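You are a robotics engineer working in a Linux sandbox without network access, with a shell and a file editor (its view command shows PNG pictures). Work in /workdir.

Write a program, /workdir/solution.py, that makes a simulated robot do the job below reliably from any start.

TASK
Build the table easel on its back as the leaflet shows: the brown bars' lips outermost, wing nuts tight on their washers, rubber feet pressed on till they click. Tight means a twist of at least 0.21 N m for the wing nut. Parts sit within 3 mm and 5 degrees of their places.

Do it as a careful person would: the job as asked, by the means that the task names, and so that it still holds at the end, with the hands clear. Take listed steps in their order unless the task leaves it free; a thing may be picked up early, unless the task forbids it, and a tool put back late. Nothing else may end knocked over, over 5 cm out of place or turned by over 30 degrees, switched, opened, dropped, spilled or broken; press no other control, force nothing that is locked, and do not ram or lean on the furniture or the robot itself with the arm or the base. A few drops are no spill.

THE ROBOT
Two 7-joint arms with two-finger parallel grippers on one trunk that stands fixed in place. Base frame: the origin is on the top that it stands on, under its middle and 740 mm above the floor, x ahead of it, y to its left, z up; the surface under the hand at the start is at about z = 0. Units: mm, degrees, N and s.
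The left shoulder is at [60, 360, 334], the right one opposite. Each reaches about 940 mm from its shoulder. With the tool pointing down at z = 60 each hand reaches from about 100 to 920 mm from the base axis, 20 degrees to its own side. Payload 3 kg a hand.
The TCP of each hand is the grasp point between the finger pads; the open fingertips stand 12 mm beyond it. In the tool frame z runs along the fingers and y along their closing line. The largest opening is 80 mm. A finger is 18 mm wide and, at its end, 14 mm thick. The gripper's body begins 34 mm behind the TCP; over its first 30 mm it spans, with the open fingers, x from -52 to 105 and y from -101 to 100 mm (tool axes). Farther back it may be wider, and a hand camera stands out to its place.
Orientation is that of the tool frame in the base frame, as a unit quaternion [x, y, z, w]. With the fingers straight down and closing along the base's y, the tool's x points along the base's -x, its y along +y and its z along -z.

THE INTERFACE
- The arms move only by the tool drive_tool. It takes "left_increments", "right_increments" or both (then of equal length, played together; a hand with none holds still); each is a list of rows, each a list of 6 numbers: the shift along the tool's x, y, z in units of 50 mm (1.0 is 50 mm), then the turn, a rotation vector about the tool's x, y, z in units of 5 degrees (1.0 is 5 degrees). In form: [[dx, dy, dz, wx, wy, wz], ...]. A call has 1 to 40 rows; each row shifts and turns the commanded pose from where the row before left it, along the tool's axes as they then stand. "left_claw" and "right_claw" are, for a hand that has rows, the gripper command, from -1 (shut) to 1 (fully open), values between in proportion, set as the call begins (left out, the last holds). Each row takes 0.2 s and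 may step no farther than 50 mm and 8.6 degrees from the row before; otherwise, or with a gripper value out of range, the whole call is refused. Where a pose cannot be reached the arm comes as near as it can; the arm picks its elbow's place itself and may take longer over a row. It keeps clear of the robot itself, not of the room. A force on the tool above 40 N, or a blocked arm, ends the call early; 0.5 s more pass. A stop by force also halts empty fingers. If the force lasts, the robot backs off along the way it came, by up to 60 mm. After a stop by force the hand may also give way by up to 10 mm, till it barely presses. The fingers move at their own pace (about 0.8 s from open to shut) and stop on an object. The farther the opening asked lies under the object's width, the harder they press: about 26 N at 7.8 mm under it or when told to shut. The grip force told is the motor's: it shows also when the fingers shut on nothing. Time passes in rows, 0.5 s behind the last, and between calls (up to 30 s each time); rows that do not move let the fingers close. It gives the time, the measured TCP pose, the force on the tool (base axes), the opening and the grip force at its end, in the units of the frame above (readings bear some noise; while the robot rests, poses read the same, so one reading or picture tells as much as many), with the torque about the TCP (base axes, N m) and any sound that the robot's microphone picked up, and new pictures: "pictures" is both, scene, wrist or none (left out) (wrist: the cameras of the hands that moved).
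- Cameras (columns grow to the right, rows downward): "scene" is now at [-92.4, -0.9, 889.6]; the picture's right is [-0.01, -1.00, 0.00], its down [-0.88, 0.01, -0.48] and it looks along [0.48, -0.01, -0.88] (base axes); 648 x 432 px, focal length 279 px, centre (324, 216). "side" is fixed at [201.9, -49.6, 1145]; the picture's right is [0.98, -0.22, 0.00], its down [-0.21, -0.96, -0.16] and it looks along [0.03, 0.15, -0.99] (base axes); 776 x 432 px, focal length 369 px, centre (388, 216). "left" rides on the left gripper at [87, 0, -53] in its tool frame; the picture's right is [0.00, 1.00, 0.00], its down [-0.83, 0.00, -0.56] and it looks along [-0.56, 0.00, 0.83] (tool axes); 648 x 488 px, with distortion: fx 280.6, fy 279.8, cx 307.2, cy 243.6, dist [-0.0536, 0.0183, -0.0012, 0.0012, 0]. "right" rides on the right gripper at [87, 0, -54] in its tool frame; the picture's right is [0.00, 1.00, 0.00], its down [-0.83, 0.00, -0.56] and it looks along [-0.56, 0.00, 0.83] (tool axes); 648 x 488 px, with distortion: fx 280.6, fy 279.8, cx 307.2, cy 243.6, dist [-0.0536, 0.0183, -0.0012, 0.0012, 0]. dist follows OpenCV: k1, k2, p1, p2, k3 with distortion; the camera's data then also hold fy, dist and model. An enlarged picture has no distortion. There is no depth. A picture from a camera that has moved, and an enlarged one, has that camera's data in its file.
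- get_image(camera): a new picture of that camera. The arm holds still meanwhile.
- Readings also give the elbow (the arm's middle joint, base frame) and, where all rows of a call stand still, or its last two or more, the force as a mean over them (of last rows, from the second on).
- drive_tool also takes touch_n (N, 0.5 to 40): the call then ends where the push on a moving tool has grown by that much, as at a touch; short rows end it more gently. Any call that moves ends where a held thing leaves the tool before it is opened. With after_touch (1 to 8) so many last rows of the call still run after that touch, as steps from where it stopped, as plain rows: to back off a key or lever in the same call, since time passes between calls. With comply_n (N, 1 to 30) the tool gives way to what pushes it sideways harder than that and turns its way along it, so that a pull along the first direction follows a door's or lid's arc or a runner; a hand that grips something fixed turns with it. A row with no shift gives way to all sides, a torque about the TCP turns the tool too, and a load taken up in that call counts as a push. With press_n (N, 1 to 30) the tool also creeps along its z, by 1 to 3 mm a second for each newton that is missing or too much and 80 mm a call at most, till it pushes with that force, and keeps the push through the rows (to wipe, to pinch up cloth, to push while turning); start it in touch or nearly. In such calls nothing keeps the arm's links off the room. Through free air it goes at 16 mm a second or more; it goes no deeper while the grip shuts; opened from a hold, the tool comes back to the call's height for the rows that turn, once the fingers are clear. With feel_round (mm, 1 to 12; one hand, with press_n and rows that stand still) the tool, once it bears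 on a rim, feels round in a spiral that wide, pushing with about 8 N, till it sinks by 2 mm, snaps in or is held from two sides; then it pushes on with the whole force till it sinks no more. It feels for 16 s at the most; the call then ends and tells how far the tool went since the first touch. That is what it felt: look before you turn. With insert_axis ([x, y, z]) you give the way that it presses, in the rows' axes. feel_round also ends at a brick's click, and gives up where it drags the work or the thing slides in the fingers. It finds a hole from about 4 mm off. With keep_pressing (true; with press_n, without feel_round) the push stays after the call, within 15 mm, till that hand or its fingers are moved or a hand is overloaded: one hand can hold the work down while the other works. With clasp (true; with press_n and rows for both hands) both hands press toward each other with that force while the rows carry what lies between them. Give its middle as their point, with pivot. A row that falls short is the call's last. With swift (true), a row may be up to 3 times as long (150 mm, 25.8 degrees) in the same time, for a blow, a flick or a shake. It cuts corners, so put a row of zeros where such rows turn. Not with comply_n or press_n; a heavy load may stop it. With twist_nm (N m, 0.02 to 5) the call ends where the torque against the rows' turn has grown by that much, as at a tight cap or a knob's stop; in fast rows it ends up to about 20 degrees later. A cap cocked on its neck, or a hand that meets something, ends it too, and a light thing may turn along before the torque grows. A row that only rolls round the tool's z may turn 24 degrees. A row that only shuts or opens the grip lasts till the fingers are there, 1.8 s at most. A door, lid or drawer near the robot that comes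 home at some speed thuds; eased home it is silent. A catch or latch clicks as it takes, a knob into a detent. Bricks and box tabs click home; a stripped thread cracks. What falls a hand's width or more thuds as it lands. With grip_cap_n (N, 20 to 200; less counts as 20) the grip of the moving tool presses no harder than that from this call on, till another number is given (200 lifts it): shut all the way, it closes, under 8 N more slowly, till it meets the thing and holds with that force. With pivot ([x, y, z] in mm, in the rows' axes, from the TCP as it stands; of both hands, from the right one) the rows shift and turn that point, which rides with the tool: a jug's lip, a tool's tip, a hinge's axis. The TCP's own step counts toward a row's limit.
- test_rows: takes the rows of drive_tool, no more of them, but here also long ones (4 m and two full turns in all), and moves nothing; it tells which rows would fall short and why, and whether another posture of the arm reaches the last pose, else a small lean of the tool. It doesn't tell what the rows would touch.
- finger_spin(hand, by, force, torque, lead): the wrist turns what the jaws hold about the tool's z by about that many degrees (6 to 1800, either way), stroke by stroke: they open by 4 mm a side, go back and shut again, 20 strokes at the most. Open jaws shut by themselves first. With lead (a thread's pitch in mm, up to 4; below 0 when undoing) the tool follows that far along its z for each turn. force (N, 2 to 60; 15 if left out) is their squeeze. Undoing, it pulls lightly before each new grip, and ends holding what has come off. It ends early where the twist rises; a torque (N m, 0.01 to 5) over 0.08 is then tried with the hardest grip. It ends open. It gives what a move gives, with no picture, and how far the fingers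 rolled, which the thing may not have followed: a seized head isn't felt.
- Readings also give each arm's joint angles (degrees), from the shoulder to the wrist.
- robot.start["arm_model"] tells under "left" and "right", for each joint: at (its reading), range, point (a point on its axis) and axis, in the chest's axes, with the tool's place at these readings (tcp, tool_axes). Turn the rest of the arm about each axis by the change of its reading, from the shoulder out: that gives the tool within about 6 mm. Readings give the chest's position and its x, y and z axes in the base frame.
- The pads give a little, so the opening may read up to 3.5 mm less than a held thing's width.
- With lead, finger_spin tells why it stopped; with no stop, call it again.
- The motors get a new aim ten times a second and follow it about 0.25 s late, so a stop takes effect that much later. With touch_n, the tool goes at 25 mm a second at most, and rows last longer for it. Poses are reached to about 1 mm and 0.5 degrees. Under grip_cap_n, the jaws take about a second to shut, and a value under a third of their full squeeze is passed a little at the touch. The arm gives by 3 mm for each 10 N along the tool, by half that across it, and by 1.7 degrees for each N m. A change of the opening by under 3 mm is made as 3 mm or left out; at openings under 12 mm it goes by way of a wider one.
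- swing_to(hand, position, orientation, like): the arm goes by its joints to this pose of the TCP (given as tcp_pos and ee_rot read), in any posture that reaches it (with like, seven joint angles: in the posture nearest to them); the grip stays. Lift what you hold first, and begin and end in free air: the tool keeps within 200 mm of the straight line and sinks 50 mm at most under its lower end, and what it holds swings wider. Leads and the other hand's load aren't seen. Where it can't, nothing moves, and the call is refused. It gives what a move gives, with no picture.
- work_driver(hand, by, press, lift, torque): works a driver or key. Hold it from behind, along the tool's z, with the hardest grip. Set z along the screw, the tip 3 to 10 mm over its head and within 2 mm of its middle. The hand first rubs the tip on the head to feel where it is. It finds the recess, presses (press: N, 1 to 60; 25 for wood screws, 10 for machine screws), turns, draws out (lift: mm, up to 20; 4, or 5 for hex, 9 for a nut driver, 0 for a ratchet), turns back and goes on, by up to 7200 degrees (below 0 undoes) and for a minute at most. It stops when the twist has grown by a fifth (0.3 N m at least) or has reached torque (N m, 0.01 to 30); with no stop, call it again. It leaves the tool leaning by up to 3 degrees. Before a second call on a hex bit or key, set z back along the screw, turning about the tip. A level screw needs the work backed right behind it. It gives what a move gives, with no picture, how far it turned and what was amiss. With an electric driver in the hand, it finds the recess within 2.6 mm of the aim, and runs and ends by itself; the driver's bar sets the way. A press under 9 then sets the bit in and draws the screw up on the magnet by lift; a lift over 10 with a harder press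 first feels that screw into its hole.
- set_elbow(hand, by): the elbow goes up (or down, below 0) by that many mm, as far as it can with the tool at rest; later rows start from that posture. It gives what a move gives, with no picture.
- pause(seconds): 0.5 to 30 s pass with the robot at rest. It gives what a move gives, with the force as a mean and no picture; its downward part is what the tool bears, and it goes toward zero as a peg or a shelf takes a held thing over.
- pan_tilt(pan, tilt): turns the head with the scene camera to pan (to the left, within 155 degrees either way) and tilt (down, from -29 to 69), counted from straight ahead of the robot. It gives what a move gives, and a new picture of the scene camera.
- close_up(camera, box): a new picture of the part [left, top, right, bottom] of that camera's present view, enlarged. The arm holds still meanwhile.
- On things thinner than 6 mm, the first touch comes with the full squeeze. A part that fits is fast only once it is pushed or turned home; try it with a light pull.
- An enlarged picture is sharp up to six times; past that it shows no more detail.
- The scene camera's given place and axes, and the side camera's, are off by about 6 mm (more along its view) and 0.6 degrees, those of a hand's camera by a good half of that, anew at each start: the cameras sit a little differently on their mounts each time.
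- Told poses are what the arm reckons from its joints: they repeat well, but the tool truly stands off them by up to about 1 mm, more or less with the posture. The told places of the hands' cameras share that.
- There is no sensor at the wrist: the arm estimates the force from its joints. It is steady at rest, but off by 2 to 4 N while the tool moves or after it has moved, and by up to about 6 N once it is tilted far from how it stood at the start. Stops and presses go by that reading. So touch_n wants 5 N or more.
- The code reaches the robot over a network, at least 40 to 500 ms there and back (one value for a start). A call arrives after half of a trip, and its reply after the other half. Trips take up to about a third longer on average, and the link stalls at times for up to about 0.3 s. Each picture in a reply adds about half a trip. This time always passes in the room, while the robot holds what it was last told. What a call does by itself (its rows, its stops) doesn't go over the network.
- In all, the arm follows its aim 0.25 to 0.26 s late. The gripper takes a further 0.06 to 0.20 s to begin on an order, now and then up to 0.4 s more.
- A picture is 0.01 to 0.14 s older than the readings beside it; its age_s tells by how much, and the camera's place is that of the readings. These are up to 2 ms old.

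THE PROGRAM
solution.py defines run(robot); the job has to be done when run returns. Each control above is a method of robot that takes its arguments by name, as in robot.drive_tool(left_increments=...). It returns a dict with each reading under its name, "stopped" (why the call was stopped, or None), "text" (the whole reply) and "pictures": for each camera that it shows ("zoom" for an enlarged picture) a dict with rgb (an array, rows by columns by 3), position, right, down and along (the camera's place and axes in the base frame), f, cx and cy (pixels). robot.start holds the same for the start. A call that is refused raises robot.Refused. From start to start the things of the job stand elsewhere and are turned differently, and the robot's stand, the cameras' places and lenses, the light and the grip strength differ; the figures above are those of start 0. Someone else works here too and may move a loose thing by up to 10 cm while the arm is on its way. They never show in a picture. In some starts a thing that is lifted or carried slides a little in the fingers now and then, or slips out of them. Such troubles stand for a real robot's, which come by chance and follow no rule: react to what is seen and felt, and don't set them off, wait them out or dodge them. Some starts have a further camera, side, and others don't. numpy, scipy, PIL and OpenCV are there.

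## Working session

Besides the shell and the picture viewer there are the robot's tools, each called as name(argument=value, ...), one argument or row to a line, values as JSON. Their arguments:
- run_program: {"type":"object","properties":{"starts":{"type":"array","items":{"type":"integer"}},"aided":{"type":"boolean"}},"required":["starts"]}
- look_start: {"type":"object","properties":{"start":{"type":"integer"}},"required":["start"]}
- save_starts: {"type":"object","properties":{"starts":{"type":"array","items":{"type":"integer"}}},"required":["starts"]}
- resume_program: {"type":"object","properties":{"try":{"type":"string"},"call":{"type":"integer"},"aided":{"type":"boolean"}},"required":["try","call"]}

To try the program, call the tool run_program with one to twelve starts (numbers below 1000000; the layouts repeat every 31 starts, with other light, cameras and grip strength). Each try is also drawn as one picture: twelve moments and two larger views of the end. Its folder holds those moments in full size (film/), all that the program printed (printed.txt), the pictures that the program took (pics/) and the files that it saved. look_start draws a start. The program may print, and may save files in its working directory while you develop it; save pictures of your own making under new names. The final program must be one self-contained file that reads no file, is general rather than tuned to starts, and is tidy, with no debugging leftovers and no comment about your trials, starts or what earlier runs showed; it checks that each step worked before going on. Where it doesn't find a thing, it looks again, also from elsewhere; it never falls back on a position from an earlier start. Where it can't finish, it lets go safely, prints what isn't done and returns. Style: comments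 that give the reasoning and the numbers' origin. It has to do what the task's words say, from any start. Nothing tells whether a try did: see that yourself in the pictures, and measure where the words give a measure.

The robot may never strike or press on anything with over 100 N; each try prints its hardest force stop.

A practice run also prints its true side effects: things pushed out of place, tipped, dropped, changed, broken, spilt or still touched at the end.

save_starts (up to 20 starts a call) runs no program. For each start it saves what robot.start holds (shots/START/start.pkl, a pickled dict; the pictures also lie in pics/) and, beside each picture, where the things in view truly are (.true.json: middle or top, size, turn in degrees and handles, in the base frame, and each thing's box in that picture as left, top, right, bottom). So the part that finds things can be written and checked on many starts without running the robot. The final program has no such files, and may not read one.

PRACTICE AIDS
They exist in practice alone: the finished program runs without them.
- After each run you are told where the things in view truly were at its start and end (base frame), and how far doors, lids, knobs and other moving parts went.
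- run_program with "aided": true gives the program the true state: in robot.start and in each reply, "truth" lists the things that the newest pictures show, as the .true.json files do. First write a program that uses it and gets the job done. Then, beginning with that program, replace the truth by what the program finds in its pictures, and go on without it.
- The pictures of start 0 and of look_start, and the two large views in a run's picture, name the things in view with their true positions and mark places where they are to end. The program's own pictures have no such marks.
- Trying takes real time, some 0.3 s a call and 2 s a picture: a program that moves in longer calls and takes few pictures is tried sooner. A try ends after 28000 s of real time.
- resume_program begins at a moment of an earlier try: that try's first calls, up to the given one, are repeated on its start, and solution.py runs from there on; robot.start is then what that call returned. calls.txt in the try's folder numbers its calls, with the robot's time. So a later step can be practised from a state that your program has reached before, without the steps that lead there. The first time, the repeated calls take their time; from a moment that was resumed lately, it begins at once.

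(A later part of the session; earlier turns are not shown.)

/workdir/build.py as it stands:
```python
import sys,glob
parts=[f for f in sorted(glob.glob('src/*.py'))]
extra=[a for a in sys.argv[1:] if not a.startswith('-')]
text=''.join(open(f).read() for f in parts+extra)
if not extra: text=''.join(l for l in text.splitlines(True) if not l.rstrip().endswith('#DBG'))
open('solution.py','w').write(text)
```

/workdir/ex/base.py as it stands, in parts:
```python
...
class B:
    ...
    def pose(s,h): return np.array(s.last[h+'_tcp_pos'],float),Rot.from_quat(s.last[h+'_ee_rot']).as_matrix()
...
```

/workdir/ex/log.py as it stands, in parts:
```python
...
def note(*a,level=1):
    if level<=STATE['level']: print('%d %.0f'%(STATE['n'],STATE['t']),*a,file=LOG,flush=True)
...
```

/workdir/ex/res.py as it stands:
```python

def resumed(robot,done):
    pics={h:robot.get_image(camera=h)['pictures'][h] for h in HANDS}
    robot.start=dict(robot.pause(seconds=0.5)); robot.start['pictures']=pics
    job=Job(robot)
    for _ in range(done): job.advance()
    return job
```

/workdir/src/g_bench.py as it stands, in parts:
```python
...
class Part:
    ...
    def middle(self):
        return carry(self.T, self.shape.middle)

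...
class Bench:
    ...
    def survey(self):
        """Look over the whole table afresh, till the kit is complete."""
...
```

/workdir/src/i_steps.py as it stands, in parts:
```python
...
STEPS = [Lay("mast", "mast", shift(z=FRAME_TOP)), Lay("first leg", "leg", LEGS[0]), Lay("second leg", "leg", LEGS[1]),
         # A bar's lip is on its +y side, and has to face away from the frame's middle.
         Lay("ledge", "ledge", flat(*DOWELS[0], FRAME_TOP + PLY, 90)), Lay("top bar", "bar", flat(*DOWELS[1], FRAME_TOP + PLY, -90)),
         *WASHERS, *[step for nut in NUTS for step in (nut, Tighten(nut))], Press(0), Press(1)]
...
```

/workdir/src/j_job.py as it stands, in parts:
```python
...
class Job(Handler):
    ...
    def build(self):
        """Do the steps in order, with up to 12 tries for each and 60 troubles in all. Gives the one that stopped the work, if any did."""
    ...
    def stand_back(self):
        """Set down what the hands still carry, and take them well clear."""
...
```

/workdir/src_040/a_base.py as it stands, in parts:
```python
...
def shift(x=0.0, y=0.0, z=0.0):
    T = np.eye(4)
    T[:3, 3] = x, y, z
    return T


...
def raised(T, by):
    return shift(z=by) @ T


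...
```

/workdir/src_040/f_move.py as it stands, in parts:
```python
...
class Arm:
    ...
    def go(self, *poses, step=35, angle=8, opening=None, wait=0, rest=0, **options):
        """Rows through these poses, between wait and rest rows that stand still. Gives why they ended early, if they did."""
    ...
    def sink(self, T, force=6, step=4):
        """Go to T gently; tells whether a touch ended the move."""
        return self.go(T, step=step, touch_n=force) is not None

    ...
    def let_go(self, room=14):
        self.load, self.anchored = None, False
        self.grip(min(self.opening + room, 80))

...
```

```bash
cd /workdir; cat src/h_grasp.py
```

```text
# ---------------------------------------------------------------- grasps

# held is the part's pose in the tool frame; width is the opening that the fingers should stop at.
# Only a firm grasp places the part in the fingers well enough to fit it.
Grasp = namedtuple("Grasp", "tool held opening width cost firm")
# Close to the table the hand can tilt this far before its camera or its body touches.
TILT_RANGE = (-36, 55)
TILTS = (0, 20, -20, 36, -36, 54)
# Where each piece of wood may be taken, along its x and nearest to its balance first, and its width there.
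WOOD_GRIPS = {"frame": ((0, -25, 25), 22), "mast": ((20, -15, 55, 100, -55), 20), "leg": ((-15, 15, -45, 45, -70), 18),
              "ledge": ((0, 30, -30, 62, -62), 24), "bar": ((0, 20, -20), 24)}


def tip_depth(tilt):
    """How far the fingertips' lowest corner is under the TCP."""
    return 12 * np.cos(np.radians(tilt)) + 9 * abs(np.sin(np.radians(tilt)))


def pinch(point, tips, yaw, tilt):
    """The tool over point, with the fingertips' lowest corner at the height tips.

    Past a tilt of 37 degrees that corner would lie ahead of the point, so the tool stands back.
    """
    back = max(0, 12 * np.sin(np.radians(tilt)) - 9 * np.cos(np.radians(tilt)))
    return flat(*point[:2], tips + tip_depth(tilt), yaw) @ down((-back, 0, 0), 0, tilt)


def squared_to(T, tool):
    """The pose of a round part, turned about its own axis so that its y lies along the closing line."""
    return T @ turn("z", heading(T[:3, :3].T @ tool[:3, 1]) - 90)


def shows_hole(shape, held):
    """Whether the hand's camera looks into one of a held stick's holes, by which it tells where the stick sits."""
    T = inv(MOUNT) @ held
    return any(abs(y) < 0.7 * z and -T[:3, 2] @ (x, y, z) > 0.6 * norm((x, y, z)) for x, y, z in carry(T, shape.holes))


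def pinches(part):
    """(tool, the part's pose, width, cost) for each way to take a part as it lies."""
    T, floor = part.T, part.floor
    if part.kind in WOOD:
        spots, width = WOOD_GRIPS[part.kind]
        for (rank, x), yaw, tilt in itertools.product(enumerate(spots), () if part.rolled else (0, 180), TILTS):
            tool = pinch((x, 0), 2, yaw, tilt)
            blind = part.kind in STICKS and not shows_hole(part.shape, inv(tool))
            yield T @ tool, T, width, 0.4 * rank + (tilt / 22) ** 2 + 2.5 * blind
    elif part.kind == "washer":
        # On its perch the fingers close along the row, and reach 3 mm under it. A camera that is lowered far sees it edge on.
        perched = part.perched
        for yaw, tilt in itertools.product(range(0, 360, 30), (0, 12, -12, 24, -24, 36, -36) if perched else (0,)):
            tool = pinch(part.middle, floor - (3 + abs(tilt) / 12) * perched, heading(T[:, 0]) + yaw, tilt)
            yield tool, squared_to(T, tool), 17, 2 * abs(np.cos(np.radians(yaw))) * perched + abs(tilt) / 8 + 3 * (tilt < -20)
    elif part.kind == "nut" and abs(T[2, 1]) < 0.55:
        # By the boss, with the wings between the pads.
        boss = carry(T, (0, 0, NUT_BOSS / 2))
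        for side, tilt in itertools.product((90, -90), TILTS + (45,)):
            tool = pinch(boss, max(boss[2] - 2, floor + 1), heading(T[:, 1]) + side, tilt)
            yield tool, T, 12, np.degrees(np.arccos(np.clip(-tool[:3, 2] @ T[:3, 2], -1, 1))) / 10
    elif part.kind == "nut":
        # A nut on its side is taken by the wings' tips, with the fingers square to the wings.
        for tilt in (-28, -36, -20):
            yield pinch(carry(T, (0, 0, 13)), floor, heading(T[:, 2]), tilt), T, NUT_SPAN, abs(tilt + 28) / 8
    elif 45 < lean(T) < 135:
        # A lying foot: the pads stay 4 mm behind its mouth, so as to stay off the leg's shoulder.
        for tilt in TILTS:
            ahead = 9 * np.cos(np.radians(tilt)) + 12 * max(np.sin(np.radians(tilt)), 0)
            tool = pinch(carry(T, (0, 0, 4 + ahead)), floor + 2, heading(-T[:, 2]), tilt)
            yield tool, squared_to(T, tool), 16, abs(tilt - 30) / 20
    else:
        # A standing foot is taken with the hand tilted fully one way, so that it lies level at full tilt the other way.
        for yaw, tilt in itertools.product(range(0, 360, 30), TILTS):
            tool = pinch(part.middle, floor + 4.5, yaw, tilt)
            yield tool, squared_to(T, tool), 16, abs(tilt) / 40


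def nip(part, tool):
    """By how much the pads fail to reach 3 mm past the core of a small part, which would then squirt out of them."""
    core = {"nut": [(0, 0, 3), (0, 0, 6), (11, 0, 10), (-11, 0, 10)], "foot": [(0, 0, z) for z in (3, 10, 17)]}
    x, _, z = carry(inv(tool) @ part.T, core.get(part.kind, np.zeros((0, 3)))).T
    return np.maximum(np.maximum(abs(x) - 6, z - 9), 0).min(initial=9 * (part.kind in core))


def makeshifts(part):
    """As pinches, for a part in a cramped place or on its side: holds that will do to bring it out into the open."""
    T, shape = part.T, part.shape
    # A hold is a point of the part, the hand's yaw against it, the fingertips' height over its floor, and a cost.
    holds = []
    if part.kind in STICKS:
        holds = [(shape.middle + (share * (shape.radius - 12), 0, 0), yaw, 2, 2 * abs(share))
                 for share in np.linspace(-1, 1, 9) for yaw in (0, 180)]
        if part.kind in ("ledge", "bar") and not part.rolled:       # by its lip
            lip = {"ledge": (0, 20, -20, 38, -38), "bar": (0,)}[part.kind]
            holds += [((x, 8, 0), yaw, PLY + 2, 1 + abs(x) / 20) for x in lip for yaw in (0, 180) + (90, 270) * (part.kind == "bar")]
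    elif part.kind in ("nut", "foot"):
        # From any side; a part that stands may also be taken high up, with the fingertips over the board's edge.
        holds = [(shape.middle, yaw, lift, (yaw % 90 > 0) + lift / 10)
                 for yaw in range(0, 360, 15) for lift in (1, BOARD_TOP + 2)[:1 + (abs(T[2, 2]) > 0.95)]]
    for point, yaw, lift, cost in holds:
        way = flat(*carry(T, point)[:2], 0, heading(T[:, 0 if abs(T[2, 0]) < 0.5 else 1]) + yaw)
        slab = carry(inv(way) @ T, shape.cloud)
        slab = slab[abs(slab[:, 0]) < 9.5]              # what comes between the pads
        tips = slab[:, 2].min() + lift
        across = slab[slab[:, 2] > tips + 2, 1]
        # The hand can also stand back from a small part, and take it with one edge of its pads or a nut by one wing;
        # or it can stand aside, and draw the part in as it shuts.
        stances = [(0, 0)]
        if part.kind in SMALL:
            stances += [(5, 0), (-5, 0), (0, 12), (0, -12), (0, 22), (0, -22)]
        if part.kind == "nut" and T[2, 2] > 0.95 and (yaw + 15) % 180 <= 30:
            stances += [(11, 0), (-11, 0), (15, 0), (-15, 0)]
        for (back, aside), tilt in itertools.product(stances if len(across) else (), TILTS):
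            tool = pinch(carry(way, (back, (across.min() + across.max()) / 2 + aside, 0)), tips, heading(way[:, 0]), tilt)
            yield (tool, shift(*aside * way[:3, 1]) @ T, max(round(np.ptp(across)), 6) + 2 * abs(aside),
                   cost + abs(tilt) / 25 + abs(back) / 3 + abs(aside) / 2 + (np.ptp(across) < 6) + 2 * nip(part, tool))


def grasps(part, space, firm=True):
    """The ways to take a part that there is room for, plainest first; with the fingers well open if they can be."""
    found = []
    for tool, T, width, cost in (pinches if firm else makeshifts)(part):
        room = next((room for room in (16, 9) if width + room <= 80 and space.takes(raised(tool, 1), width + room)), None)
        # Fingers that skim along what a washer lies on must come down on that; from beside it they would grip it too.
        if room and (part.kind != "washer" or part.perched or not space.takes(raised(tool, -3), width + room)):
            found.append(Grasp(tool, inv(tool) @ T, width + room, width, cost + (16 - room) / 5, firm))
    return sorted(found, key=lambda grasp: grasp.cost)


@lru_cache(None)
def sample_loads(kind):
    """How a part that lies in its plain way will sit in the hand, to plan for steps ahead."""
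    if kind is None:
        return [None]
    part = Part(kind, SHAPES[kind], shift(z=PERCH_TOP * (kind == "washer")))
    tilts = (-36, 54) if kind == "foot" else (0, 0) if kind in WOOD else (0,)
    found = grasps(part, Space())
    return [part.at([grasp.held for grasp in found if abs(grasp.tool[2, 0] - np.sin(np.radians(tilt))) < 0.01][index * (tilt == 0)])
            for index, tilt in enumerate(tilts)]


def landing(load, T, leeway=12):
    """The tool's pose that sets its load down as at T, as nearly as the hand can tilt; None if not within leeway."""
    wanted = T @ inv(load.T)
    yaw = heading(wanted[:, 1]) + 90
    along = flat(0, 0, 0, yaw)[:3, 0]
    tilt = np.clip(np.degrees(np.arctan2(wanted[:3, 2] @ along, -wanted[2, 2])), *TILT_RANGE)
    tool = down((0, 0, 0), yaw, tilt)
    part = load.at(tool @ load.T)
    # A nut rights itself from 47 degrees, where its weight passes over the boss's rim.
    if norm(untwist(inv(T) @ part.T)[3:]) > max(leeway, 40 * (load.kind == "nut")):
        return None
    lowest = min(carry(part.T, part.shape.corners)[:, 2].min(), -tip_depth(tilt))
    return shift(*(load.at(T).middle - part.middle)[:2], -lowest) @ tool


def preferred(options, good, most):
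    """The first good one among so many options, or else the very first; None if there is none."""
    first = None
    for option in itertools.islice(options, most):
        if good(option):
            return option
        first = first or option
    return first


Pick = namedtuple("Pick", "part grasp plan cost")


class Handler:
    """Takes parts up and sets them down, with whichever hand can."""

    def __init__(self, link, bench):
        self.link, self.arms, self.bench = link, link.arms, bench
        self.tries = 0          # how often the step in hand has failed
        self.barred = []        # the picks that have failed since the last one that worked
        self.shunned = []       # solids round the spots where a part was to be set down, and touched something early

    def whim(self):
        """A random addition to a plan's cost, so that what keeps failing is tried in other ways."""
        return CHANCE.random() * 1.5 * self.tries

    def picks(self, part, useful=lambda hand, load: True, space=None, firm=True):
        """The picks that there is room for and that an arm can reach, plainest first."""
        space = space or self.bench.space()
        hands = sorted(HANDS, key=lambda hand: norm(SHOULDER[hand] - part.middle))
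        options = itertools.product(grasps(part, space, firm)[:300], (0,) if firm else (0, 6), hands)
        for grasp, slack, hand in sorted(options, key=lambda option: option[0].cost + option[1] / 2):
            tool = grasp.tool
            if any(pick.plan.hand == hand and norm(untwist(inv(tool) @ pick.grasp.tool) / (1, 1, 1, 2, 2, 2)) < 12 for pick in self.barred):
                continue
            # From the hover the camera sees the part past the fingertips; a lowered camera needs more height.
            ways = [[raised(tool, 100 if part.kind in WOOD or tool[2, 0] < -0.1 else 52), tool]]
            # Close to its own base an arm has no room to hover, and comes in from farther out.
            outside = shift(*70 * outward(tool)) @ raised(tool, 100)
            if not firm and space.takes(raised(outside, -50), grasp.opening):
                ways.append([outside, raised(tool, 56), tool])
            if useful(hand, part.at(grasp.held)):
                plan = next(filter(None, (space.plan(hand, poses, slack=slack) for poses in ways)), None)
                if plan:
                    yield Pick(part, grasp, plan, grasp.cost + plan.cost + slack / 2)

    def close_on(self, arm, tool, least, most, floor=0):
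        """Lower the open fingers to tool and shut them on something of a width in that range."""
        # Where the fingertips have to go right down to what the part lies on, they feel for it.
        skim = abs(carry(tool, hand_points(0))[:, 2].min() - floor) < 0.8
        for _ in range(2):      # the told force strays while the joints turn fast, so one touch proves nothing
            arm.sink(raised(tool, -4 * skim), 7, 4)
            if arm.pose[2, 3] < tool[2, 3] + 2.5:
                break
        else:
            raise Trouble("something was in the fingers' way", tool[:3, 3])
        if skim:
            arm.aim = arm.pose
            arm.rise(0.5)
        arm.grip(0)
        note("grip", arm.opening, least, most, (arm.pose - tool)[:3, 3])  #DBG
        if not least < arm.opening < most:
            raise Trouble("the fingers did not close on the part as they should", tool[:3, 3])

    def take(self, pick):
        """Carry out a pick; gives the arm, with the part lifted."""
        def unlike(grasp):
            return norm(untwist(inv(pick.grasp.tool) @ grasp.tool)) + abs(grasp.opening - pick.grasp.opening) / 4

        part, before, arm = pick.part, pick.part.middle, self.arms[pick.plan.hand]
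        self.barred.append(pick)
        arm.travel(self.bench.space(), pick.plan)
        arm.grip(pick.grasp.opening)
        self.bench.locate(arm, part)
        # Two looks differ by a mm or two, and that must not undo a pick for which there was just room.
        for space in [self.bench.space()] + [Space()] * int(norm(part.middle - before) < 4):
            grasp = min(grasps(part, space, pick.grasp.firm), key=unlike, default=None)
            if grasp and unlike(grasp) < 20:
                break
        else:
            raise Trouble(f"the {part.kind} lies otherwise than it seemed")
        bend = [raised(grasp.tool, 56)] * (len(pick.plan.poses) > 2)
        if not arm.passes(*bend, grasp.tool):
            raise Stuck(f"the {arm.hand} arm cannot get at the {part.kind}")
        arm.go(*bend, raised(grasp.tool, 30), opening=min(grasp.opening, pick.grasp.opening + 2))
        # A nut that is taken by its wings' tips may roll over, and then hangs by its boss just as well.
        exact = grasp.firm and grasp.width != NUT_SPAN
        self.close_on(arm, grasp.tool, grasp.width - 3.5 if exact else EMPTY, grasp.width + 3.5, part.floor)
        # The fingers centre and square the part; only the tool's misses along x and z remain.
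        miss = (inv(arm.pose) @ grasp.tool)[:3, 3]
        arm.load = part.at(shift(miss[0], 0, miss[2]) @ grasp.held)
        if part.kind in WOOD:
            # Wood that someone has moved along its length since the last look fills the fingers just the same.
            held, support = arm.measure_load(arm.look(carry(arm.pose, (30, 0, 0)), 300), (10, 3, 1, 1, 1.5, 2), (5, 3, 1.5, 0.8))
            if support < 0.45:
                arm.load = None
                raise Trouble(f"the {part.kind} does not sit in the fingers as it should", part.middle)
            arm.load.T = held
        self.bench.parts.remove(part)
        self.barred.clear()
        away = bend + pick.plan.poses[:1] if bend else [at_least(arm.aim, LOW)]
        arm.go(*[raised(arm.aim, by) for by in (6, 13, 22)], *away, step=20)
        return arm

    def hold(self, frame, *plans):
        """Grip one of the easel's sticks at the last pose of one of these plans, and stay there."""
        arm = self.arms[plans[0].hand]
        grip = inv(frame.T) @ arm.travel(self.bench.space(), *plans).poses[-1]
        arm.grip(34)
        self.bench.locate(arm, frame)
        arm.go(raised(frame.T @ grip, 30))
        self.close_on(arm, frame.T @ grip, 15, 22)
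        arm.anchored = True
        return arm

    @staticmethod
    def stays_low(space, pick, plan):
        """Whether plain rows, low over the table, lead from a pick to a plan."""
        hand, grasp = plan.hand, pick.grasp
        router = Router(space, hand, grasp.width, pick.part.at(grasp.held), parked_posture(OTHER[hand]), min(BERTHS))
        return any(router.by_rows(pick.plan.path[-1], grasp.tool, plan, (LOW, 105)))

    def drop_plan(self, space, hand, load, T, leeway=12):
        tool = landing(load, T, leeway)
        if tool is not None and space.takes(raised(tool, 1), 50):
            return space.plan(hand, [at_least(raised(tool, 40), LOW), tool])
        return None

    def set_down(self, arm, plan, T):
        """Lower an arm's load till it touches, let go, and look how it has come to lie."""
        arm.travel(self.bench.space(), plan)
        tool, part = plan.poses[-1], arm.load.at(T)
        arm.go(raised(tool, 36))
        # A load that hangs askew touches early; some more push brings it level, or at least no harm.
        if not arm.sink(raised(tool, 6), 7):
            arm.sink(raised(tool, -4), 6, 1.7)
        elif part.kind in SMALL and self.tries < 6:
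            self.shunned.append(lathe([(35, 0), (35, 30)], shift(*tool[:2, 3])))
            raise Trouble("something lay where a part was to be set down")
        else:
            arm.sink(tool, 10, 2)
        note("set down", part.kind, (arm.pose - tool)[:3, 3])  #DBG
        arm.aim = arm.pose
        arm.let_go()
        self.bench.parts.append(part)
        arm.go(at_least(raised(arm.aim, 40), LOW + 20), step=15)
        self.bench.measure(arm, part)

    def reserved(self):
        """The solids of the easel as it will lie when it is finished."""
        return [solid for frame in self.bench.of_kind("frame") for solid in easel(len(STEPS)).at(frame.T)]

    def free_poses(self, part, near, rests=None):
        """Poses on the mat with room for a part and the fingers round it, nearest to a point first."""
        space = self.bench.space(part).plus(self.reserved() + self.shunned)
        rests = [part.shape.resting(rest) for rest in rests or [np.eye(4)] + [turn("y", 87), turn("y", -87)] * (part.kind == "foot")]
        ring = np.vstack([carry(rests[0], part.shape.cloud) * (1, 1, 0) + step for step in lathe([(28, 0)], sides=8)])
        spots = np.array(list(itertools.product(range(210, 470, 40), range(-800, 600, 40)))) + CHANCE.uniform(-20, 20, 2)
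        for spot_xy, yaw in itertools.product(spots[norm(spots - near[:2]).argsort()], range(0, 360, 45)):
            T = flat(*spot_xy, 0, yaw)
            if self.bench.on_table(carry(T, ring)) and space.headroom(T, ring)[0] >= 0:
                yield from (T @ rest for rest in rests)

    def move(self, part, poses, wanted=lambda T: True):
        """Move a part to the first of these poses that is wanted and that a hand can bring it to. Tells whether it did."""
        space, poses, picks = self.bench.space(part), list(itertools.islice(poses, 600)), []
        for rest in {tuple(T[2, :3].round(1)): T for T in poses[:3]}.values():      # each way to lie asks for its own picks
            firm, makeshift = (self.picks(part, lambda _, load: landing(load, rest) is not None, firm=firm) for firm in (True, False))
            picks += list(itertools.islice(firm, 10)) or itertools.islice(makeshift, 10)
        picks.sort(key=lambda pick: pick.cost + self.whim() + 9 * (not pick.grasp.firm))

        def options():
            for T in poses if picks else ():
                plans = ((pick, self.drop_plan(space, pick.plan.hand, part.at(pick.grasp.held), T), T) for pick in picks)
                found = list(itertools.islice((option for option in plans if option[1]), 2))
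                yield from found if found and wanted(T) else ()

        option = preferred(options(), lambda option: self.stays_low(space, *option[:2]), 10 if part.kind in WOOD else 4)
        if option:
            pick, plan, T = option
            note("move", part.kind, pick.plan.hand, T[:3, 3], heading(T[:, 0]), "" if pick.grasp.firm else "makeshift %d/%d slack %d" % (pick.grasp.width, np.degrees(np.arcsin(pick.grasp.tool[2, 0])), pick.plan.slack))  #DBG
            arm = self.take(pick)
            self.set_down(arm, self.drop_plan(space, arm.hand, arm.load, T) or plan, T)
        return bool(option)

    def put_aside(self, arm):
        """Set down whatever an arm carries, at the nearest free spot: in its plain way, or else in any way."""
        space = self.bench.space()
        ways = [None, *[[rest] for rest in RESTS[arm.load.kind][1:]], [turn("x", roll_of(arm.aim @ arm.load.T))]]
        for leeway, rests in itertools.product((12, 35, 180), ways):
            for T in itertools.islice(self.free_poses(arm.load, arm.aim[:3, 3], rests), 400):
                plan = self.drop_plan(space, arm.hand, arm.load, T, leeway)
                if plan:
                    return self.set_down(arm, plan, T)
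        raise Trouble("there was no room to set a part down")

    def sweep_plan(self, part):
        """A plan to tip a rolled part over toward its plain way to lie, with the inside of one open finger.

        Against a level push the pad's friction holds the part's face down, and the part only slides; so the
        finger climbs as that face has to, from 3 mm before the part till it is just over the edge.
        """
        space, corners = self.bench.space(part), part.solids[0]
        along = flat(0, 0, 0, heading(part.T[:, 0]))
        push = along[:3, 1] * np.sign(roll_of(part.T))
        if space.headroom([shift(*by * push) @ part.T for by in (0, 15, 30)], part.shape.cloud).min() < -1:
            return None
        aside = {"ledge": 56, "bar": 23}.get(part.kind, 0)       # a lip would swing up against a finger in the middle
        behind = (part.middle - corners) @ push
        edge = corners[behind > behind.max() - 1, 2].max()      # the height of the edge that the finger meets
        for x, yaw, tilt, hand in itertools.product(CHANCE.permutation([aside, -aside]), (0, 180), TILTS[:3], HANDS):
            point = part.middle + x * along[:3, 0] + (37 - behind.max()) * push
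            start = pinch(point, edge - 11, heading(along[:, 0]) + yaw, tilt)
            crest, end = (shift(*by * push) @ raised(start, 12.5) for by in (16, 24))
            plan = (space.takes(start, 80) and space.takes(raised(end, -8), 80)
                    and space.plan(hand, [raised(start, 90), start, crest, end, raised(end, 70)], 1))
            if plan:
                return plan
        return None

    def topple(self, part):
        """Tip a part over, if there is room to. Tells whether there was."""
        plan = self.sweep_plan(part)
        if plan:
            arm, before = self.arms[plan.hand], part.middle
            note("move", "topple " + part.kind, plan.hand, part.middle, roll_of(part.T))  #DBG
            arm.travel(self.bench.space(), plan)
            arm.grip(80)
            self.bench.locate(arm, part)
            _, start, crest, end, above = (shift(*part.middle - before) @ T for T in plan.poses)
            arm.go(raised(start, 25))
            if arm.sink(start, 7) or arm.go(crest, end, step=4, touch_n=8):
                raise Trouble("something was in the fingers' way", part.middle)
            arm.go(above, step=15)
            self.bench.search(part.middle)
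        return bool(plan)
```

```bash
cd /workdir; cat src/f_move.py; cat ex/log.py
```

```text
# ---------------------------------------------------------------- moving and looking

CRUISE = 12         # headroom for a hand and its load on the way
LOW = 76            # at this height they clear every loose part, wherever it may have been moved to
BERTHS = (25, 8)    # room to leave by a leaflet on the way, if it can be had and at the least; its place is known to about 5 mm
EMPTY = 0.5         # fingers that are less open than this hold nothing; a nut's wing, the thinnest hold, is 3 mm thick
CHANCE = np.random.default_rng(0)


def joint_line(a, b, step):
    """Postures on the straight way from a to b, b included, no farther apart than step."""
    return np.linspace(a, b, int(abs(b - a).max() / step) + 2)[1:]


def rows_through(aims):
    """The rows, in drive_tool's units, that lead from each of these poses to the next."""
    return (np.array([untwist(inv(A) @ B) for A, B in zip(aims, aims[1:])]) / (50, 50, 50, 5, 5, 5)).round(7).tolist()


class Router:
    """Finds ways for a hand and its load, while the other arm stands still in the posture beside."""

    def __init__(self, space, hand, opening, load, beside, berth):
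        self.space, self.hand, self.load, self.beside, self.berth = space, hand, load, beside, berth
        self.cloud = np.zeros((0, 3)) if load is None else carry(load.T, load.shape.cloud[::1 + len(load.shape.cloud) // 200])
        self.points = np.vstack([hand_points(5 * int(np.ceil(opening / 5))), self.cloud])
        self.robot = np.vstack([POST, np.c_[arm_balls(link_frames(OTHER[hand], beside))[0], BALL_AT[:, 3]]])

    def admits(self, path, slack=0):
        return self.space.admits(self.hand, path, self.beside, 4 + slack).all()

    def off_tall(self, path):
        """For each posture, how far the arm, its hand and its load are from all tall things."""
        frames = link_frames(self.hand, path)
        links = (self.space.off_tall(arm_balls(frames)) - BALL_AT[:, 3])[:, (BALL_LINK > 1) & (BALL_LINK < 7)]
        return np.minimum(links.min(1), self.space.off_tall(np.array([carry(T, self.points) for T in frames[:, 7]])).min(1))

    def keeps_off(self, path):
        """Whether a way gives tall things their berth, or at least comes no nearer to them than its ends are."""
        room = self.off_tall(path)
        return room.min() > min(self.berth, room[0] - 2, room[-1] - 2)

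    def clear(self, path, headroom=CRUISE):
        """Whether the arm, its hand and its load are clear in all these postures."""
        if not self.admits(path):
            return False
        poses = link_frames(self.hand, path)[:, 7]
        if self.load is not None:
            placed = np.array([carry(T, self.cloud[::2]) for T in poses])
            apart = np.minimum(gap(placed, np.zeros(placed.shape[1]), self.robot[:, :3], self.robot[:, 3]), self.space.off_tall(placed).min(1))
            if apart.min() < min(14, apart[0] - 2, apart[-1] - 2):      # it may well have lain nearer than that
                return False
            if self.load.kind == "frame" and max(lean(T @ self.load.T) for T in poses) > 20:     # parts lie loose on it
                return False
        return self.space.headroom(poses, self.points, 3).min() > headroom

    def can_follow(self, q, plan):
        path = glide(self.hand, q, plan.poses[1:])
        return (self.admits(path, plan.slack - 4) and (awkwardness(path) + shakiness(path)).max() < plan.cost + 1
                and (plan.mate is None or arms_apart(OTHER[self.hand], plan.mate, path[-1]) > 50))

    @staticmethod
    def ways(start, goal, count):
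        """Poses between start and goal: straight, then by detours drawn at random; the hand turns either way round."""
        least = wrap(heading(goal[:, 1]) - heading(start[:, 1]))
        tilt = untwist(inv(start) @ turn("z", -least) @ goal) * (0, 0, 0, 1, 1, 1)
        for index in range(count):
            spin = least - 360 * np.sign(least) * (index % 2 and abs(least) > 30)
            via, shares = (start + goal)[:3, 3] / 2, [0.5]
            if index > 1:
                via = CHANCE.uniform(220, 380), CHANCE.normal(via[1], 60 + abs(goal - start)[1, 3] / 4), via[2]
                shares = np.linspace(*np.sort(CHANCE.uniform(-0.4, 1.4, 2)).clip(0, 1), 3)
            yield [flat(*via, share * spin) @ shift(*-start[:3, 3]) @ start @ twist(share * tilt) for share in shares]

    def by_rows(self, q, start, plan, levels):
        """The ways up, across at one of these levels and down to the plan's first pose, for rows from the posture q."""
        goal = plan.poses[0]
        for level in levels:
            up = glide(self.hand, q, [at_least(start, level)])
            for way in self.ways(start, goal, 4 if self.load is None else 24) if self.admits(up, 6) else ():
                across = [at_least(T, level) for T in (*way, goal)]
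                over = glide(self.hand, up[-1], across)
                if awkwardness(over).max() < max(plan.cost, awkwardness(q)) + 3 and self.clear(over) and self.keeps_off(over):
                    last = glide(self.hand, over[-1], [goal])
                    if self.admits(last, plan.slack) and self.can_follow(last[-1], plan):
                        yield [at_least(start, level), *across, goal]

    def aloft(self, q, T):
        """Poses from T out into free air, where swings begin and end, and the posture there.

        The robot's own planner wants more room from its body than rows need.
        """
        for slack, out, level in itertools.product((-28, 0), (0, 50, 100), (LOW + 24, LOW)):
            poses = [at_least(T, LOW), shift(*out * outward(T)) @ at_least(T, level)]
            path = glide(self.hand, q, poses)
            if self.admits(path, 6) and self.admits(path[-1], slack) and self.clear(path[-1:], CRUISE - 4):
                return poses, path[-1]
        return [T], q

    def by_joints(self, start, goal, direct, ceiling):
        """Postures that lead from start to goal with the tool under ceiling, up to two of them drawn at random; or None."""
        def link(a, b):
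            path = joint_line(a, b, 3)
            heights = link_frames(self.hand, path)[:, 7, 2, 3]
            return (LOW - 10 < heights.min() and heights.max() < ceiling
                    and (len(path) < 3 or self.clear(path[1:-1], CRUISE - 4)) and self.keeps_off(np.vstack([a, path])))

        ceiling = max(ceiling, link_frames(self.hand, [start, goal])[:, 7, 2, 3].max() + 30)
        if direct and link(start, goal):
            return [goal]
        from_start, to_goal = [], []
        for spread in np.linspace(10, 45, 400):
            via = start + CHANCE.random() * (goal - start) + CHANCE.normal(0, spread, 7)
            T = link_frames(self.hand, via)[0, 7]
            via = glide(self.hand, via, [raised(T, np.clip(T[2, 3], LOW + 24, ceiling - 50) - T[2, 3])])[-1]
            if awkwardness(via) > 12 or not self.clear(via[None]) or self.off_tall(via)[0] < self.berth:
                continue
            leaves, arrives = link(start, via), link(via, goal)
            if leaves and arrives:
                return [via, goal]
            for first, second in [(via, end) for end in to_goal[-6:] if leaves] + [(end, via) for end in from_start[-6:] if arrives]:
                if link(first, second):
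                    return [first, second, goal]
            if leaves:
                from_start.append(via)
            if arrives:
                to_goal.append(via)
        return None


class Link:
    """The robot, with its newest readings."""

    def __init__(self, robot):
        self.robot, self.reading, self.still = robot, robot.start, True
        self.arms = {hand: Arm(self, hand) for hand in HANDS}

    def call(self, control, **arguments):
        try:
            self.reading = getattr(self.robot, control)(**arguments)
        except self.robot.Refused as refusal:
            raise Trouble(f"the robot refused {control}") from refusal
        self.still = control == "pause"
        return self.reading

    def settle(self):
        """An arm creeps on by about 1 mm after its move's reply; wait that out before measuring."""
        if not self.still:
            self.call("pause", seconds=0.6)

    def lift(self, level, step=20):
        """Take both hands straight up to a level, or as far as they get. One may have to wait for the other."""
        for arm in [*self.arms.values()] * 2:
            with suppress(Stuck):
                arm.go(at_least(arm.aim, level), step=step)


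class Arm:
    """One arm. Rows go on from the pose last commanded, so that pose is kept here as aim."""

    def __init__(self, link, hand):
        self.link, self.hand = link, hand
        self.aim = self.pose
        self.load = None            # the Part that it carries, with its pose in the tool frame
        self.anchored = False       # whether it holds the easel for the other hand
        self.lens = link.reading["pictures"][hand]
        self.mount = MOUNT          # where its camera sits
        self.mat = None             # the mat's colour in that camera

    @property
    def other(self):
        return self.link.arms[OTHER[self.hand]]

    def read(self, name):
        return np.array(self.link.reading[f"{self.hand}_{name}"], float)

    @property
    def pose(self):
        T = shift(*self.read("tcp_pos"))
        T[:3, :3] = Rotation.from_quat(self.read("ee_rot")).as_matrix()
        return T

    @property
    def q(self):
        return SIGN[self.hand] * self.read("joint angles") + ZERO[self.hand]

    @property
    def opening(self):
        return float(self.read("opening"))

    def go(self, *poses, step=35, angle=8, opening=None, wait=0, rest=0, **options):
        """Rows through these poses, between wait and rest rows that stand still. Gives why they ended early, if they did."""
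        aims = [self.aim] * (1 + wait)
        for T in poses:
            if abs(T - aims[-1]).max() > 1e-4:
                aims += between(aims[-1], T, step, angle)
        aims += aims[-1:] * rest
        if opening is not None:
            options[f"{self.hand}_claw"] = opening / 40 - 1
        for first in range(0, len(aims) - 1, 40):
            part = aims[first:first + 41]
            options[f"{self.hand}_increments"] = rows_through(part)
            reply = self.link.call("drive_tool", **options)
            self.aim, self.link.still = part[-1], rest > 1
            if self.judge(reply, part[-1][:3, 3] - part[0][:3, 3], "touch_n" in options):
                return reply["stopped"]
        return None

    def passes(self, *poses):
        """Whether the robot's own guard and its joints' ends would let rows through these poses pass."""
        aims = [self.aim]
        for T in poses:
            aims += between(aims[-1], T, 150, 45)
        with suppress(self.link.robot.Refused):     # only a very long way is refused, and it will tell by itself
            return "fall short" not in self.link.robot.test_rows(**{f"{self.hand}_increments": rows_through(aims)})["text"]
        return True

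    def judge(self, reply, way=None, feeling=False):
        """Keep aim true after a call, and raise Trouble if it ended in a way that wasn't asked for."""
        why = reply["stopped"] or ""
        short = not why and "out of reach" in reply["text"] and norm(untwist(inv(self.aim) @ self.pose)) > 4
        if "on the row's line" in why and norm(way) > 0.1:
            way = way / norm(way)
            self.aim = shift(*way * (way @ (self.pose - self.aim)[:3, 3])) @ self.aim
        elif why or short:
            self.aim = self.pose
        if self.load is not None and ("left the tool" in why or self.opening < EMPTY):
            self.load = None
            raise Trouble("a part slipped out of the fingers", self.pose[:3, 3])
        if short or "blocked" in why or ("passed its limit" in why and not feeling):
            raise Stuck(f"the {self.hand} arm fell short or met something")
        return bool(why)

    def resync(self):
        """In free air the tool keeps within 0.8 mm and 0.4 degrees of its aim; any more is an error of aim."""
        miss = untwist(inv(self.aim) @ self.pose)
        if norm(miss[:3]) > 1.2 or norm(miss[3:]) > 0.6:
            self.aim = self.pose

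    def grip(self, opening):
        self.go(rest=1, opening=opening)

    def rise(self, by, **options):
        self.go(raised(self.aim, by), **options)

    def sink(self, T, force=6, step=4):
        """Go to T gently; tells whether a touch ended the move."""
        return self.go(T, step=step, touch_n=force) is not None

    def centre(self, T, way=(0, 0, 1)):
        """Go to T and work off the 0.7 mm by which the joints' friction leaves the tool beside a line along way."""
        self.go(T, step=12, rest=2)
        for _ in range(2):
            miss = np.cross(way, np.cross((T - self.pose)[:3, 3], way))
            if norm(miss) < 0.35:
                break
            self.go(shift(*0.6 * miss) @ self.aim, rest=2)

    def feel_in(self, way, force=8):
        """Let the robot feel for a hole that the load has just missed, pressing along this way."""
        self.go(rest=3, feel_round=5, press_n=force, insert_axis=(self.aim[:3, :3].T @ way).tolist())
        self.aim = self.pose

    def let_go(self, room=14):
        self.load, self.anchored = None, False
        self.grip(min(self.opening + room, 80))

    def measure_load(self, view, give, reaches, slides=()):
        """How the load truly sits in the fingers, and the support for that; slides are the slips to reckon with."""
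        view.hide(None)
        expected = view.tool @ self.load.T  #DBG
        shape = self.load.shape
        if self.load.kind == "foot":        # rubber is squeezed flat between the pads
            shape = Shape([(shape.solids[0] * (1, min((self.opening + 0.8) / 18, 1), 1), shape.colour)])

        def fitted(slips):
            # A nut can turn till its wings touch the pads.
            poses = [view.tool @ twist(slip) @ self.load.T @ turn("z", yaw)
                     for slip in slips for yaw in ((0, 12, -12) if self.load.kind == "nut" else (0,))]
            return max((fit(view, shape, T, np.array(give, float), reaches, T[:3, :3]) for T in poses), key=lambda find: find[1])

        best = fitted([np.zeros(6)])
        # What has slid past the fingertips, 12 mm beyond the TCP, would have fallen.
        slides = [slip for slip in slides if slip[2] == 0 or carry(twist(slip) @ self.load.T, shape.corners)[:, 2].min() < 11]
        if best[1] < 0.7 and slides:
            # Among many tries one fits a little better by chance, so a slide has to fit clearly better.
            slid = fitted(slides)
            best = slid if slid[1] > best[1] + 0.2 else best
        note("in hand", self.load.kind, untwist(inv(expected) @ best[0]), "%.2f" % best[1])  #DBG
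        tag(view, "in hand", kind=self.load.kind, T0=expected, T1=best[0], score=best[1], count=len(self.load.shape.solids))  #DBG
        return inv(view.tool) @ best[0], best[1]

    def swing(self, q):
        """Go to a posture by the joints, in stages so short that the robot has no cause to leave the straight way."""
        for stage in joint_line(self.q, q, 40):
            T = link_frames(self.hand, stage)[0, 7]
            try:
                reply = self.link.call(
                    "swing_to", hand=self.hand, position=T[:3, 3].tolist(),
                    orientation=Rotation.from_matrix(T[:3, :3]).as_quat().tolist(),
                    like=((stage - ZERO[self.hand]) * SIGN[self.hand]).tolist())
            except Trouble:
                return False
            self.aim = T
            self.judge(reply)
        return True

    def router(self, space, berth=0):
        return Router(space, self.hand, self.opening, self.load, self.other.q, berth)

    def travel(self, space, *plans):
        """Bring the tool to the first pose of one of these plans, in a posture from which the rest can follow. Gives that plan."""
        if not self.other.anchored:
            self.other.make_way(space, plans[0])
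        for remedy in [None] + [self.other.park] * (not self.other.anchored) + [self.ease, self.park]:
            if remedy:
                remedy(space)
            for plan in plans:
                if self.try_travel(space, plan):
                    return plan
        raise Stuck(f"the {self.hand} arm found no way")

    def ease(self, space):
        """Get out of a cramped or stretched posture, by the one of some random steps that does so best."""
        router, steps = self.router(space), []
        headroom = min(CRUISE, space.headroom(self.aim, router.points, -9)[0] - 1)
        for step in CHANCE.normal(0, 50, (30, 3)):
            T = at_least(shift(*step) @ self.aim, max(self.aim[2, 3], LOW))
            path = glide(self.hand, self.q, [T])
            if router.clear(path[-1:]) and space.headroom(between(self.aim, T, 8, 8), router.points, 0).min() > headroom:
                steps.append((awkwardness(path[-1]) + 2 * (not router.admits(path[-1], -28)), len(steps), T))
        T = next((T for *_, T in sorted(steps)[:8] if self.passes(T)), None)
        if T is not None:
            with suppress(Stuck):       # as far as it gets will do
                self.go(T, step=15)

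    def try_travel(self, space, plan):
        """What a hand carries may slip, so a load goes as low as it can."""
        low, high = (LOW, 105, 160), (240, 330, 400)
        heights = [(low + high, 1000)] if self.load is None else [(low, 200), (high, 1000)]
        with suppress(Stuck):
            for (levels, ceiling), berth in itertools.product(heights, BERTHS):
                router = self.router(space, berth)
                if self.by_rows(router, plan, levels) or self.by_joints(router, plan, ceiling):
                    return True
        return False

    def by_rows(self, router, plan, levels):
        for poses in itertools.islice(router.by_rows(self.q, self.aim, plan, levels), 3):
            if self.passes(*poses):
                self.go(*poses)
                self.resync()
                # Rows leave the elbow to the robot; where it matters, a swing then puts it just where it is wanted.
                return plan.mate is None or router.can_follow(self.q, plan)
        return False

    def by_joints(self, router, plan, ceiling):
        out, (back, goal) = router.aloft(self.q, self.aim)[0], router.aloft(plan.path[0], plan.poses[0])
        if self.passes(*out):
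            self.go(*out)
        for direct in (True, False, False):     # the robot's own planner turns down about one way in fifty
            postures = router.by_joints(self.q, goal, direct, ceiling)
            if postures is None:
                break
            if all(self.swing(q) for q in postures):
                self.go(back[0], plan.poses[0])
                return True
        return False

    def park(self, space):
        """Tells whether the arm got to where it waits."""
        plan = Plan(self.hand, [parked(self.hand)], parked_posture(self.hand)[None], 0.5)
        if norm((self.aim - plan.poses[0])[:3, 3]) < 5 or self.try_travel(space, plan):
            return True
        self.ease(space)
        return self.try_travel(space, plan)

    def make_way(self, space, plan):
        """Park, unless this arm is well away from the other's plan."""
        theirs = np.vstack([np.linspace(self.other.q, plan.path[0], 6), plan.path])
        if arms_apart(plan.hand, theirs, self.q) < 170:
            self.park(space)

    def look(self, point=None, radius=None):
        """A picture of the ball of that radius round point, enlarged up to six times; or the whole view."""
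        self.link.settle()
        size = np.array(self.lens["rgb"].shape[1::-1])
        half, centre = size[0] / 2, size / 2
        if point is not None:
            x, y, z = carry(inv(self.pose @ self.mount), point)
            z = max(z, 20)
            slope = np.array([x, y]) / z
            # A ball looks larger off the lens's axis, and the lens draws it in by 4 % at 45 degrees.
            half = np.clip(self.lens["f"] * radius / z * np.hypot(1, norm(slope)) * 4 / 3, size[0] / 12, half)
            centre = (self.lens["cx"], self.lens["cy"]) + self.lens["f"] * slope * (1 - 0.04 * min(slope @ slope, 1.5))
        half = half * size / size[0]
        centre = np.clip(centre, half, size - half)
        reply = self.link.robot.close_up(camera=self.hand, box=[int(v) for v in np.r_[centre - half, centre + half].round()])
        return View(reply["pictures"]["zoom"], self.read("tcp_pos"), self.opening, self.mount, self.mat, self.load)

    def calibrate(self):
        """Find how the camera sits, from the pads open and nearly shut. Tells whether they were seen well."""
        views = []
        for opening in (80, 24):
            self.go(rest=4, opening=opening)
            views.append(self.look(carry(self.pose, (0, 0, 3)), 45))
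        mount, share = seat_camera(views)
        note("calibrate", self.hand, untwist(inv(MOUNT) @ mount), share)  #DBG
        if share > 0.7:
            self.mount = mount
        return share > 0.7

import pickle,time,traceback
np.set_printoptions(precision=2,suppress=True,linewidth=200)
LOG=open('log.txt','w'); VIEWS=[]; STATE=dict(n=0,t=0,truth=[],level=1)
def note(*a,level=1):
    if level<=STATE['level']: print('%d %.0f'%(STATE['n'],STATE['t']),*a,file=LOG,flush=True)
def tag(view,name,**k):
    VIEWS.append(dict(name=name,n=view.n,tool=view.tool,T=view.T,opening=view.opening,mat=view.mat,f=view.f,centre=view.centre,hiders=list(view.hiders),known=view.known,screens=view.screens,blob=view.blob,**k))
_init=View.__init__
def _new(self,*a): _init(self,*a); self.n=STATE['n']
View.__init__=_new
class Spy:
    def __init__(s,r): s.r=r; s.start=r.start; s.Refused=r.Refused; s.f=open('spy.txt','w'); STATE['truth']+=r.start.get('truth',[])
    def __getattr__(s,name):
        def f(**k):
            short={a:('%dx'%len(b) if 'increments' in a else np.round(b,2).tolist() if isinstance(b,(list,float)) else b) for a,b in k.items()}
            try: r=getattr(s.r,name)(**k)
            except s.r.Refused as e:
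                STATE['n']+=1; print(STATE['n'],name,short,'REFUSED',e,file=s.f,flush=True); raise
            STATE['n']+=1; STATE['t']=r.get('t',STATE['t']); STATE['truth']+=r.get('truth',[])
            h=[h for h in HANDS if any(h in str(x) for x in list(k)+[k.get('hand'),k.get('camera')])]
            extra=[l for l in r['text'].split('\n') if not l.startswith(('left_','right_','t:','chest','head pan'))]
            print(STATE['n'],'%.1f'%STATE['t'],name,short,*['| %s p%s F%s M%s o%s q%s'%(x[0],r.get(x+'_tcp_pos'),r.get(x+'_force'),r.get(x+'_wrist_torque'),r.get(x+'_opening'),np.round(r.get(x+'_joint angles',[])).astype(int).tolist()) for x in h],' / '.join(extra)[:400] if name!='close_up' else '',file=s.f,flush=True)
            return r
        return f
_sv=Bench.survey
def _survey(self):
    _sv(self)
    if 'extra' not in STATE: STATE['extra']=dict(parts=[(p.kind,p.T.copy(),p.score) for p in self.parts],heights=self.room.heights[::4,::4].copy(),tall=self.room.tall,table=self.table[::4,::4].copy())
Bench.survey=_survey
def _guard(cls,name):
    f=getattr(cls,name)
    def g(self,*a):
        if STATE['t']>2750 and name=='do': raise KeyboardInterrupt
        try: return f(self,*a)
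        except Trouble: raise
        except Exception:
            note('CRASH',traceback.format_exc()); STATE['crash']=STATE.get('crash',0)+1
            if STATE['crash']>3: raise KeyboardInterrupt
            raise Trouble('crash')
    setattr(cls,name,g)
_guard(Job,'do'); _guard(Job,'recover')
_run=globals().get('run')
def run(robot):
    t=time.process_time()
    try: (globals().get('main') or _run)(Spy(robot))
    except BaseException: note(traceback.format_exc())
    note('END cpu %.0f'%(time.process_time()-t))
    pickle.dump(dict(views=VIEWS,truth=STATE['truth'],extra=STATE.get('extra')),open('views.pkl','wb')); print('\n'*3000)
```

```bash
cd /workdir; sed -n 455,470p runs/040_start281/calls.txt | cut -c1-200; python build.py; (OMP_NUM_THREADS=1 timeout 500 python dry.py 18 29 > d0.txt 2>&1 &) ; OMP_NUM_THREADS=1 timeout 500 python dry.py 0 7 > d1.txt 2>&1; grep -v NOYAW d0.txt d1.txt | tail -30 | cut -c1-250
```

```text
455 698.2 s drive_tool
456 698.4 s test_rows
457 702.1 s drive_tool
458 703.4 s pause
459 703.6 s close_up
460 704.1 s close_up
461 705.2 s drive_tool
462 706.5 s drive_tool
463 707.9 s drive_tool
464 709.2 s drive_tool
465 711.2 s drive_tool
466 712.5 s drive_tool
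467 719.5 s drive_tool
468 719.8 s close_up
469 721.3 s drive_tool
470 722.8 s drive_tool
d0.txt:18 done 19 None cpu 100 {'rows': 1597, 'swing': 148} [frame l 300,-320,-90] l [frame l 450,0,180] r l r r r r r r r l [frame l 350,-40,180] r l r r r r [frame r 300,-120,-149] r [frame l 300,-80,180] r
d1.txt:0 done 19 None cpu 42 {'rows': 1829, 'swing': 45} [frame r 275,40,-90] l r l r r l l! l l l l r r r r [nut r 426,-203,0] r r [frame l 475,-280,119] r [frame l 400,400,59] r
d1.txt:7 done 19 None cpu 76 {'rows': 2014, 'swing': 53} [frame r 325,80,-90] l r l r r l r l l l l [frame r 275,160,-30] l r [nut r 456,-44,-110] [nut r 412,-21,45] l l [frame r 300,120,29] [nut l 373,-29,0 makeshift 29/-20 slack 0] l l [frame r 475
```

```bash
cd /workdir; cat > ex/r4.py <<'EOF'

def main(robot):
    job=resumed(robot,9); B=job.bench; arm=job.arms['left']
    arm.go(shift(8.25,-10.24)@arm.aim,step=5)
    arm.go(raised(arm.aim,-40),step=10)
    arm.sink(raised(arm.aim,-15),6,2)
    note('released at',arm.pose[:3,3])
    arm.aim=arm.pose; arm.let_go(9); arm.go(raised(arm.aim,70),step=12)
    # nut 4 is done first, so that the check of its washer comes at once
    STEPS[9],STEPS[10],STEPS[15],STEPS[16]=STEPS[15],STEPS[16],STEPS[9],STEPS[10]
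    B.survey()
    note('parts',[(p.kind,p.middle.round(),round(p.score,2)) for p in B.parts])
    del STEPS[11:]
    note('RESULT',job.build(),job.done)
    job.stand_back()
EOF
python build.py ex/res.py ex/r4.py ex/log.py; grep -v NOYAW d0.txt d1.txt | cut -c1-100
```

```text
d0.txt:18 done 19 None cpu 100 {'rows': 1597, 'swing': 148} [frame l 300,-320,-90] l [frame l 450,0,
d1.txt:0 done 19 None cpu 42 {'rows': 1829, 'swing': 45} [frame r 275,40,-90] l r l r r l l! l l l l
d1.txt:7 done 19 None cpu 76 {'rows': 2014, 'swing': 53} [frame r 325,80,-90] l r l r r l r l l l l 
```

resume_program(
  try="runs/040_start281",
  call=460,
)

```text
start 281: the program ran to its end; ended at 1120 s after 248 calls; force stops 0; side effects: none; picture: runs/041_start281/film.png
truly, at the start (base frame, mm): easel back frame middle [213.0, 148.0, 25.0], turned -170.0 degrees; easel leg middle [365.0, 317.0, 6.0], turned 2.0 degrees; easel leg middle [272.0, 377.0, 6.0], turned 11.0 degrees; easel mast middle [364.0, 467.0, 6.0], turned 0.0 degrees; canvas ledge middle [432.0, -295.0, 16.0], turned -90.0 degrees; top clamp bar middle [544.0, -264.0, 12.0], turned 4.0 degrees; easel washer middle [253.0, -229.0, 18.0], turned 89.0 degrees; easel washer middle [252.0, -281.0, 18.0], turned 89.0 degrees; easel washer middle [251.0, -333.0, 18.0], turned 89.0 degrees; easel washer middle [249.0, -385.0, 18.0], turned 89.0 degrees; wing nut middle [162.0, -268.0, 9.0], turned -121.0 degrees; wing nut middle [187.0, -91.0, 9.0], turned 148.0 degrees; wing nut middle [308.0, -102.0, 9.0], turned 178.0 degrees; wing nut middle [44.0, -86.0, 9.0], turned 137.0 degrees; rubber foot middle [290.0, -301.0, 19.0], turned -123.0 degrees; rubber foot middle [419.0, -15.0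, 10.0], turned 127.0 degrees
truly, at the end (base frame, mm): easel back frame middle [300.0, 120.0, 25.0], turned -90.0 degrees; easel leg middle [361.0, 145.0, 20.0], turned 47.0 degrees; easel leg middle [240.0, 145.0, 20.0], turned 34.0 degrees; easel mast middle [301.0, 82.0, 20.0], turned -90.0 degrees; canvas ledge middle [301.0, 207.0, 42.0], turned -180.0 degrees; top clamp bar middle [301.0, 32.0, 38.0], turned -180.0 degrees; easel washer middle [375.0, 207.0, 39.0], turned -90.0 degrees; easel washer middle [226.0, 207.0, 39.0], turned 113.0 degrees; easel washer middle [337.0, 32.0, 39.0], turned -64.0 degrees; easel washer middle [264.0, 32.0, 39.0], turned 115.0 degrees; wing nut middle [162.0, -268.0, 9.0], turned -121.0 degrees; wing nut middle [264.0, 32.0, 48.0], turned 93.0 degrees; wing nut middle [393.0, -477.0, 9.0], turned -179.0 degrees; wing nut middle [44.0, -86.0, 9.0], turned 137.0 degrees; rubber foot middle [297.0, -321.0, 19.0], turned -142.0 degrees; rubber foot middle [419.0, -15.0, 10.0], turned 127.0 degrees
```

```bash
cd /workdir; grep -E "STEP|TROUBLE|CRASH|RESULT|move|fetch|through|on stud|released|grip" runs/041_start281/log.txt | cut -c1-170
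```

```text
6 711 released at [165.6  58.6  64.8]
50 772 STEP nut 4
50 772 move frame right [300. 120.   0.] -90.00000000000001 
59 789 grip 21.8 18.5 25.5 [1.   1.26 0.3 ]
71 805 fetch nut 4 right [ 307.96 -101.31    8.85] costs 0.0 0.1 0.2
80 817 grip 12.0 8.5 15.5 [-0.46 -0.73  0.1 ]
87 822 on stud washer 4 None 0.58
87 822 TROUBLE the washer 4 is off its stud
107 853 STEP washer 4
107 853 move washer right [401.95  46.88   0.  ] 0.0 
119 873 grip 15.8 13.5 20.5 [-0.74  0.73  0.9 ]
129 886 fetch washer 4 left [402.66  47.57   0.8 ] costs 0.0 0.1 0.2
141 906 grip 15.8 13.5 20.5 [ 1.11 -0.02  0.4 ]
156 924 on stud washer 4 [-0.53 -0.27  0.46  0.    0.    0.  ] 1.00
156 924 through [-0.1   0.42] 0.73
156 924 STEP nut 4
156 924 fetch nut 4 left [188.07 -90.45   8.85] costs 0.0 0.3 0.2
165 936 grip 12.2 8.5 15.5 [ 0.11  0.42 -0.3 ]
172 941 on stud washer 4 [ 0.05 -0.41  0.56  0.    0.    0.  ] 1.00
172 941 through [-0.05  0.41] 0.72
181 953 on stud nut 4 [-0.14  0.25  0.43  0.    0.    0.5 ] 0.86
181 953 STEP tightening nut 4
189 966 grip 17.2 15 22 [ 0.31 -0.02  0.5 ]
194 974 on stud nut 4 [ 1.11  1.65  0.81  0.    0.   -0.7 ] 0.84
241 1102 on stud nut 4 [-1.56 -1.08  0.49  0.    0.   18.03] 0.81
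243 1104 RESULT None 11
```

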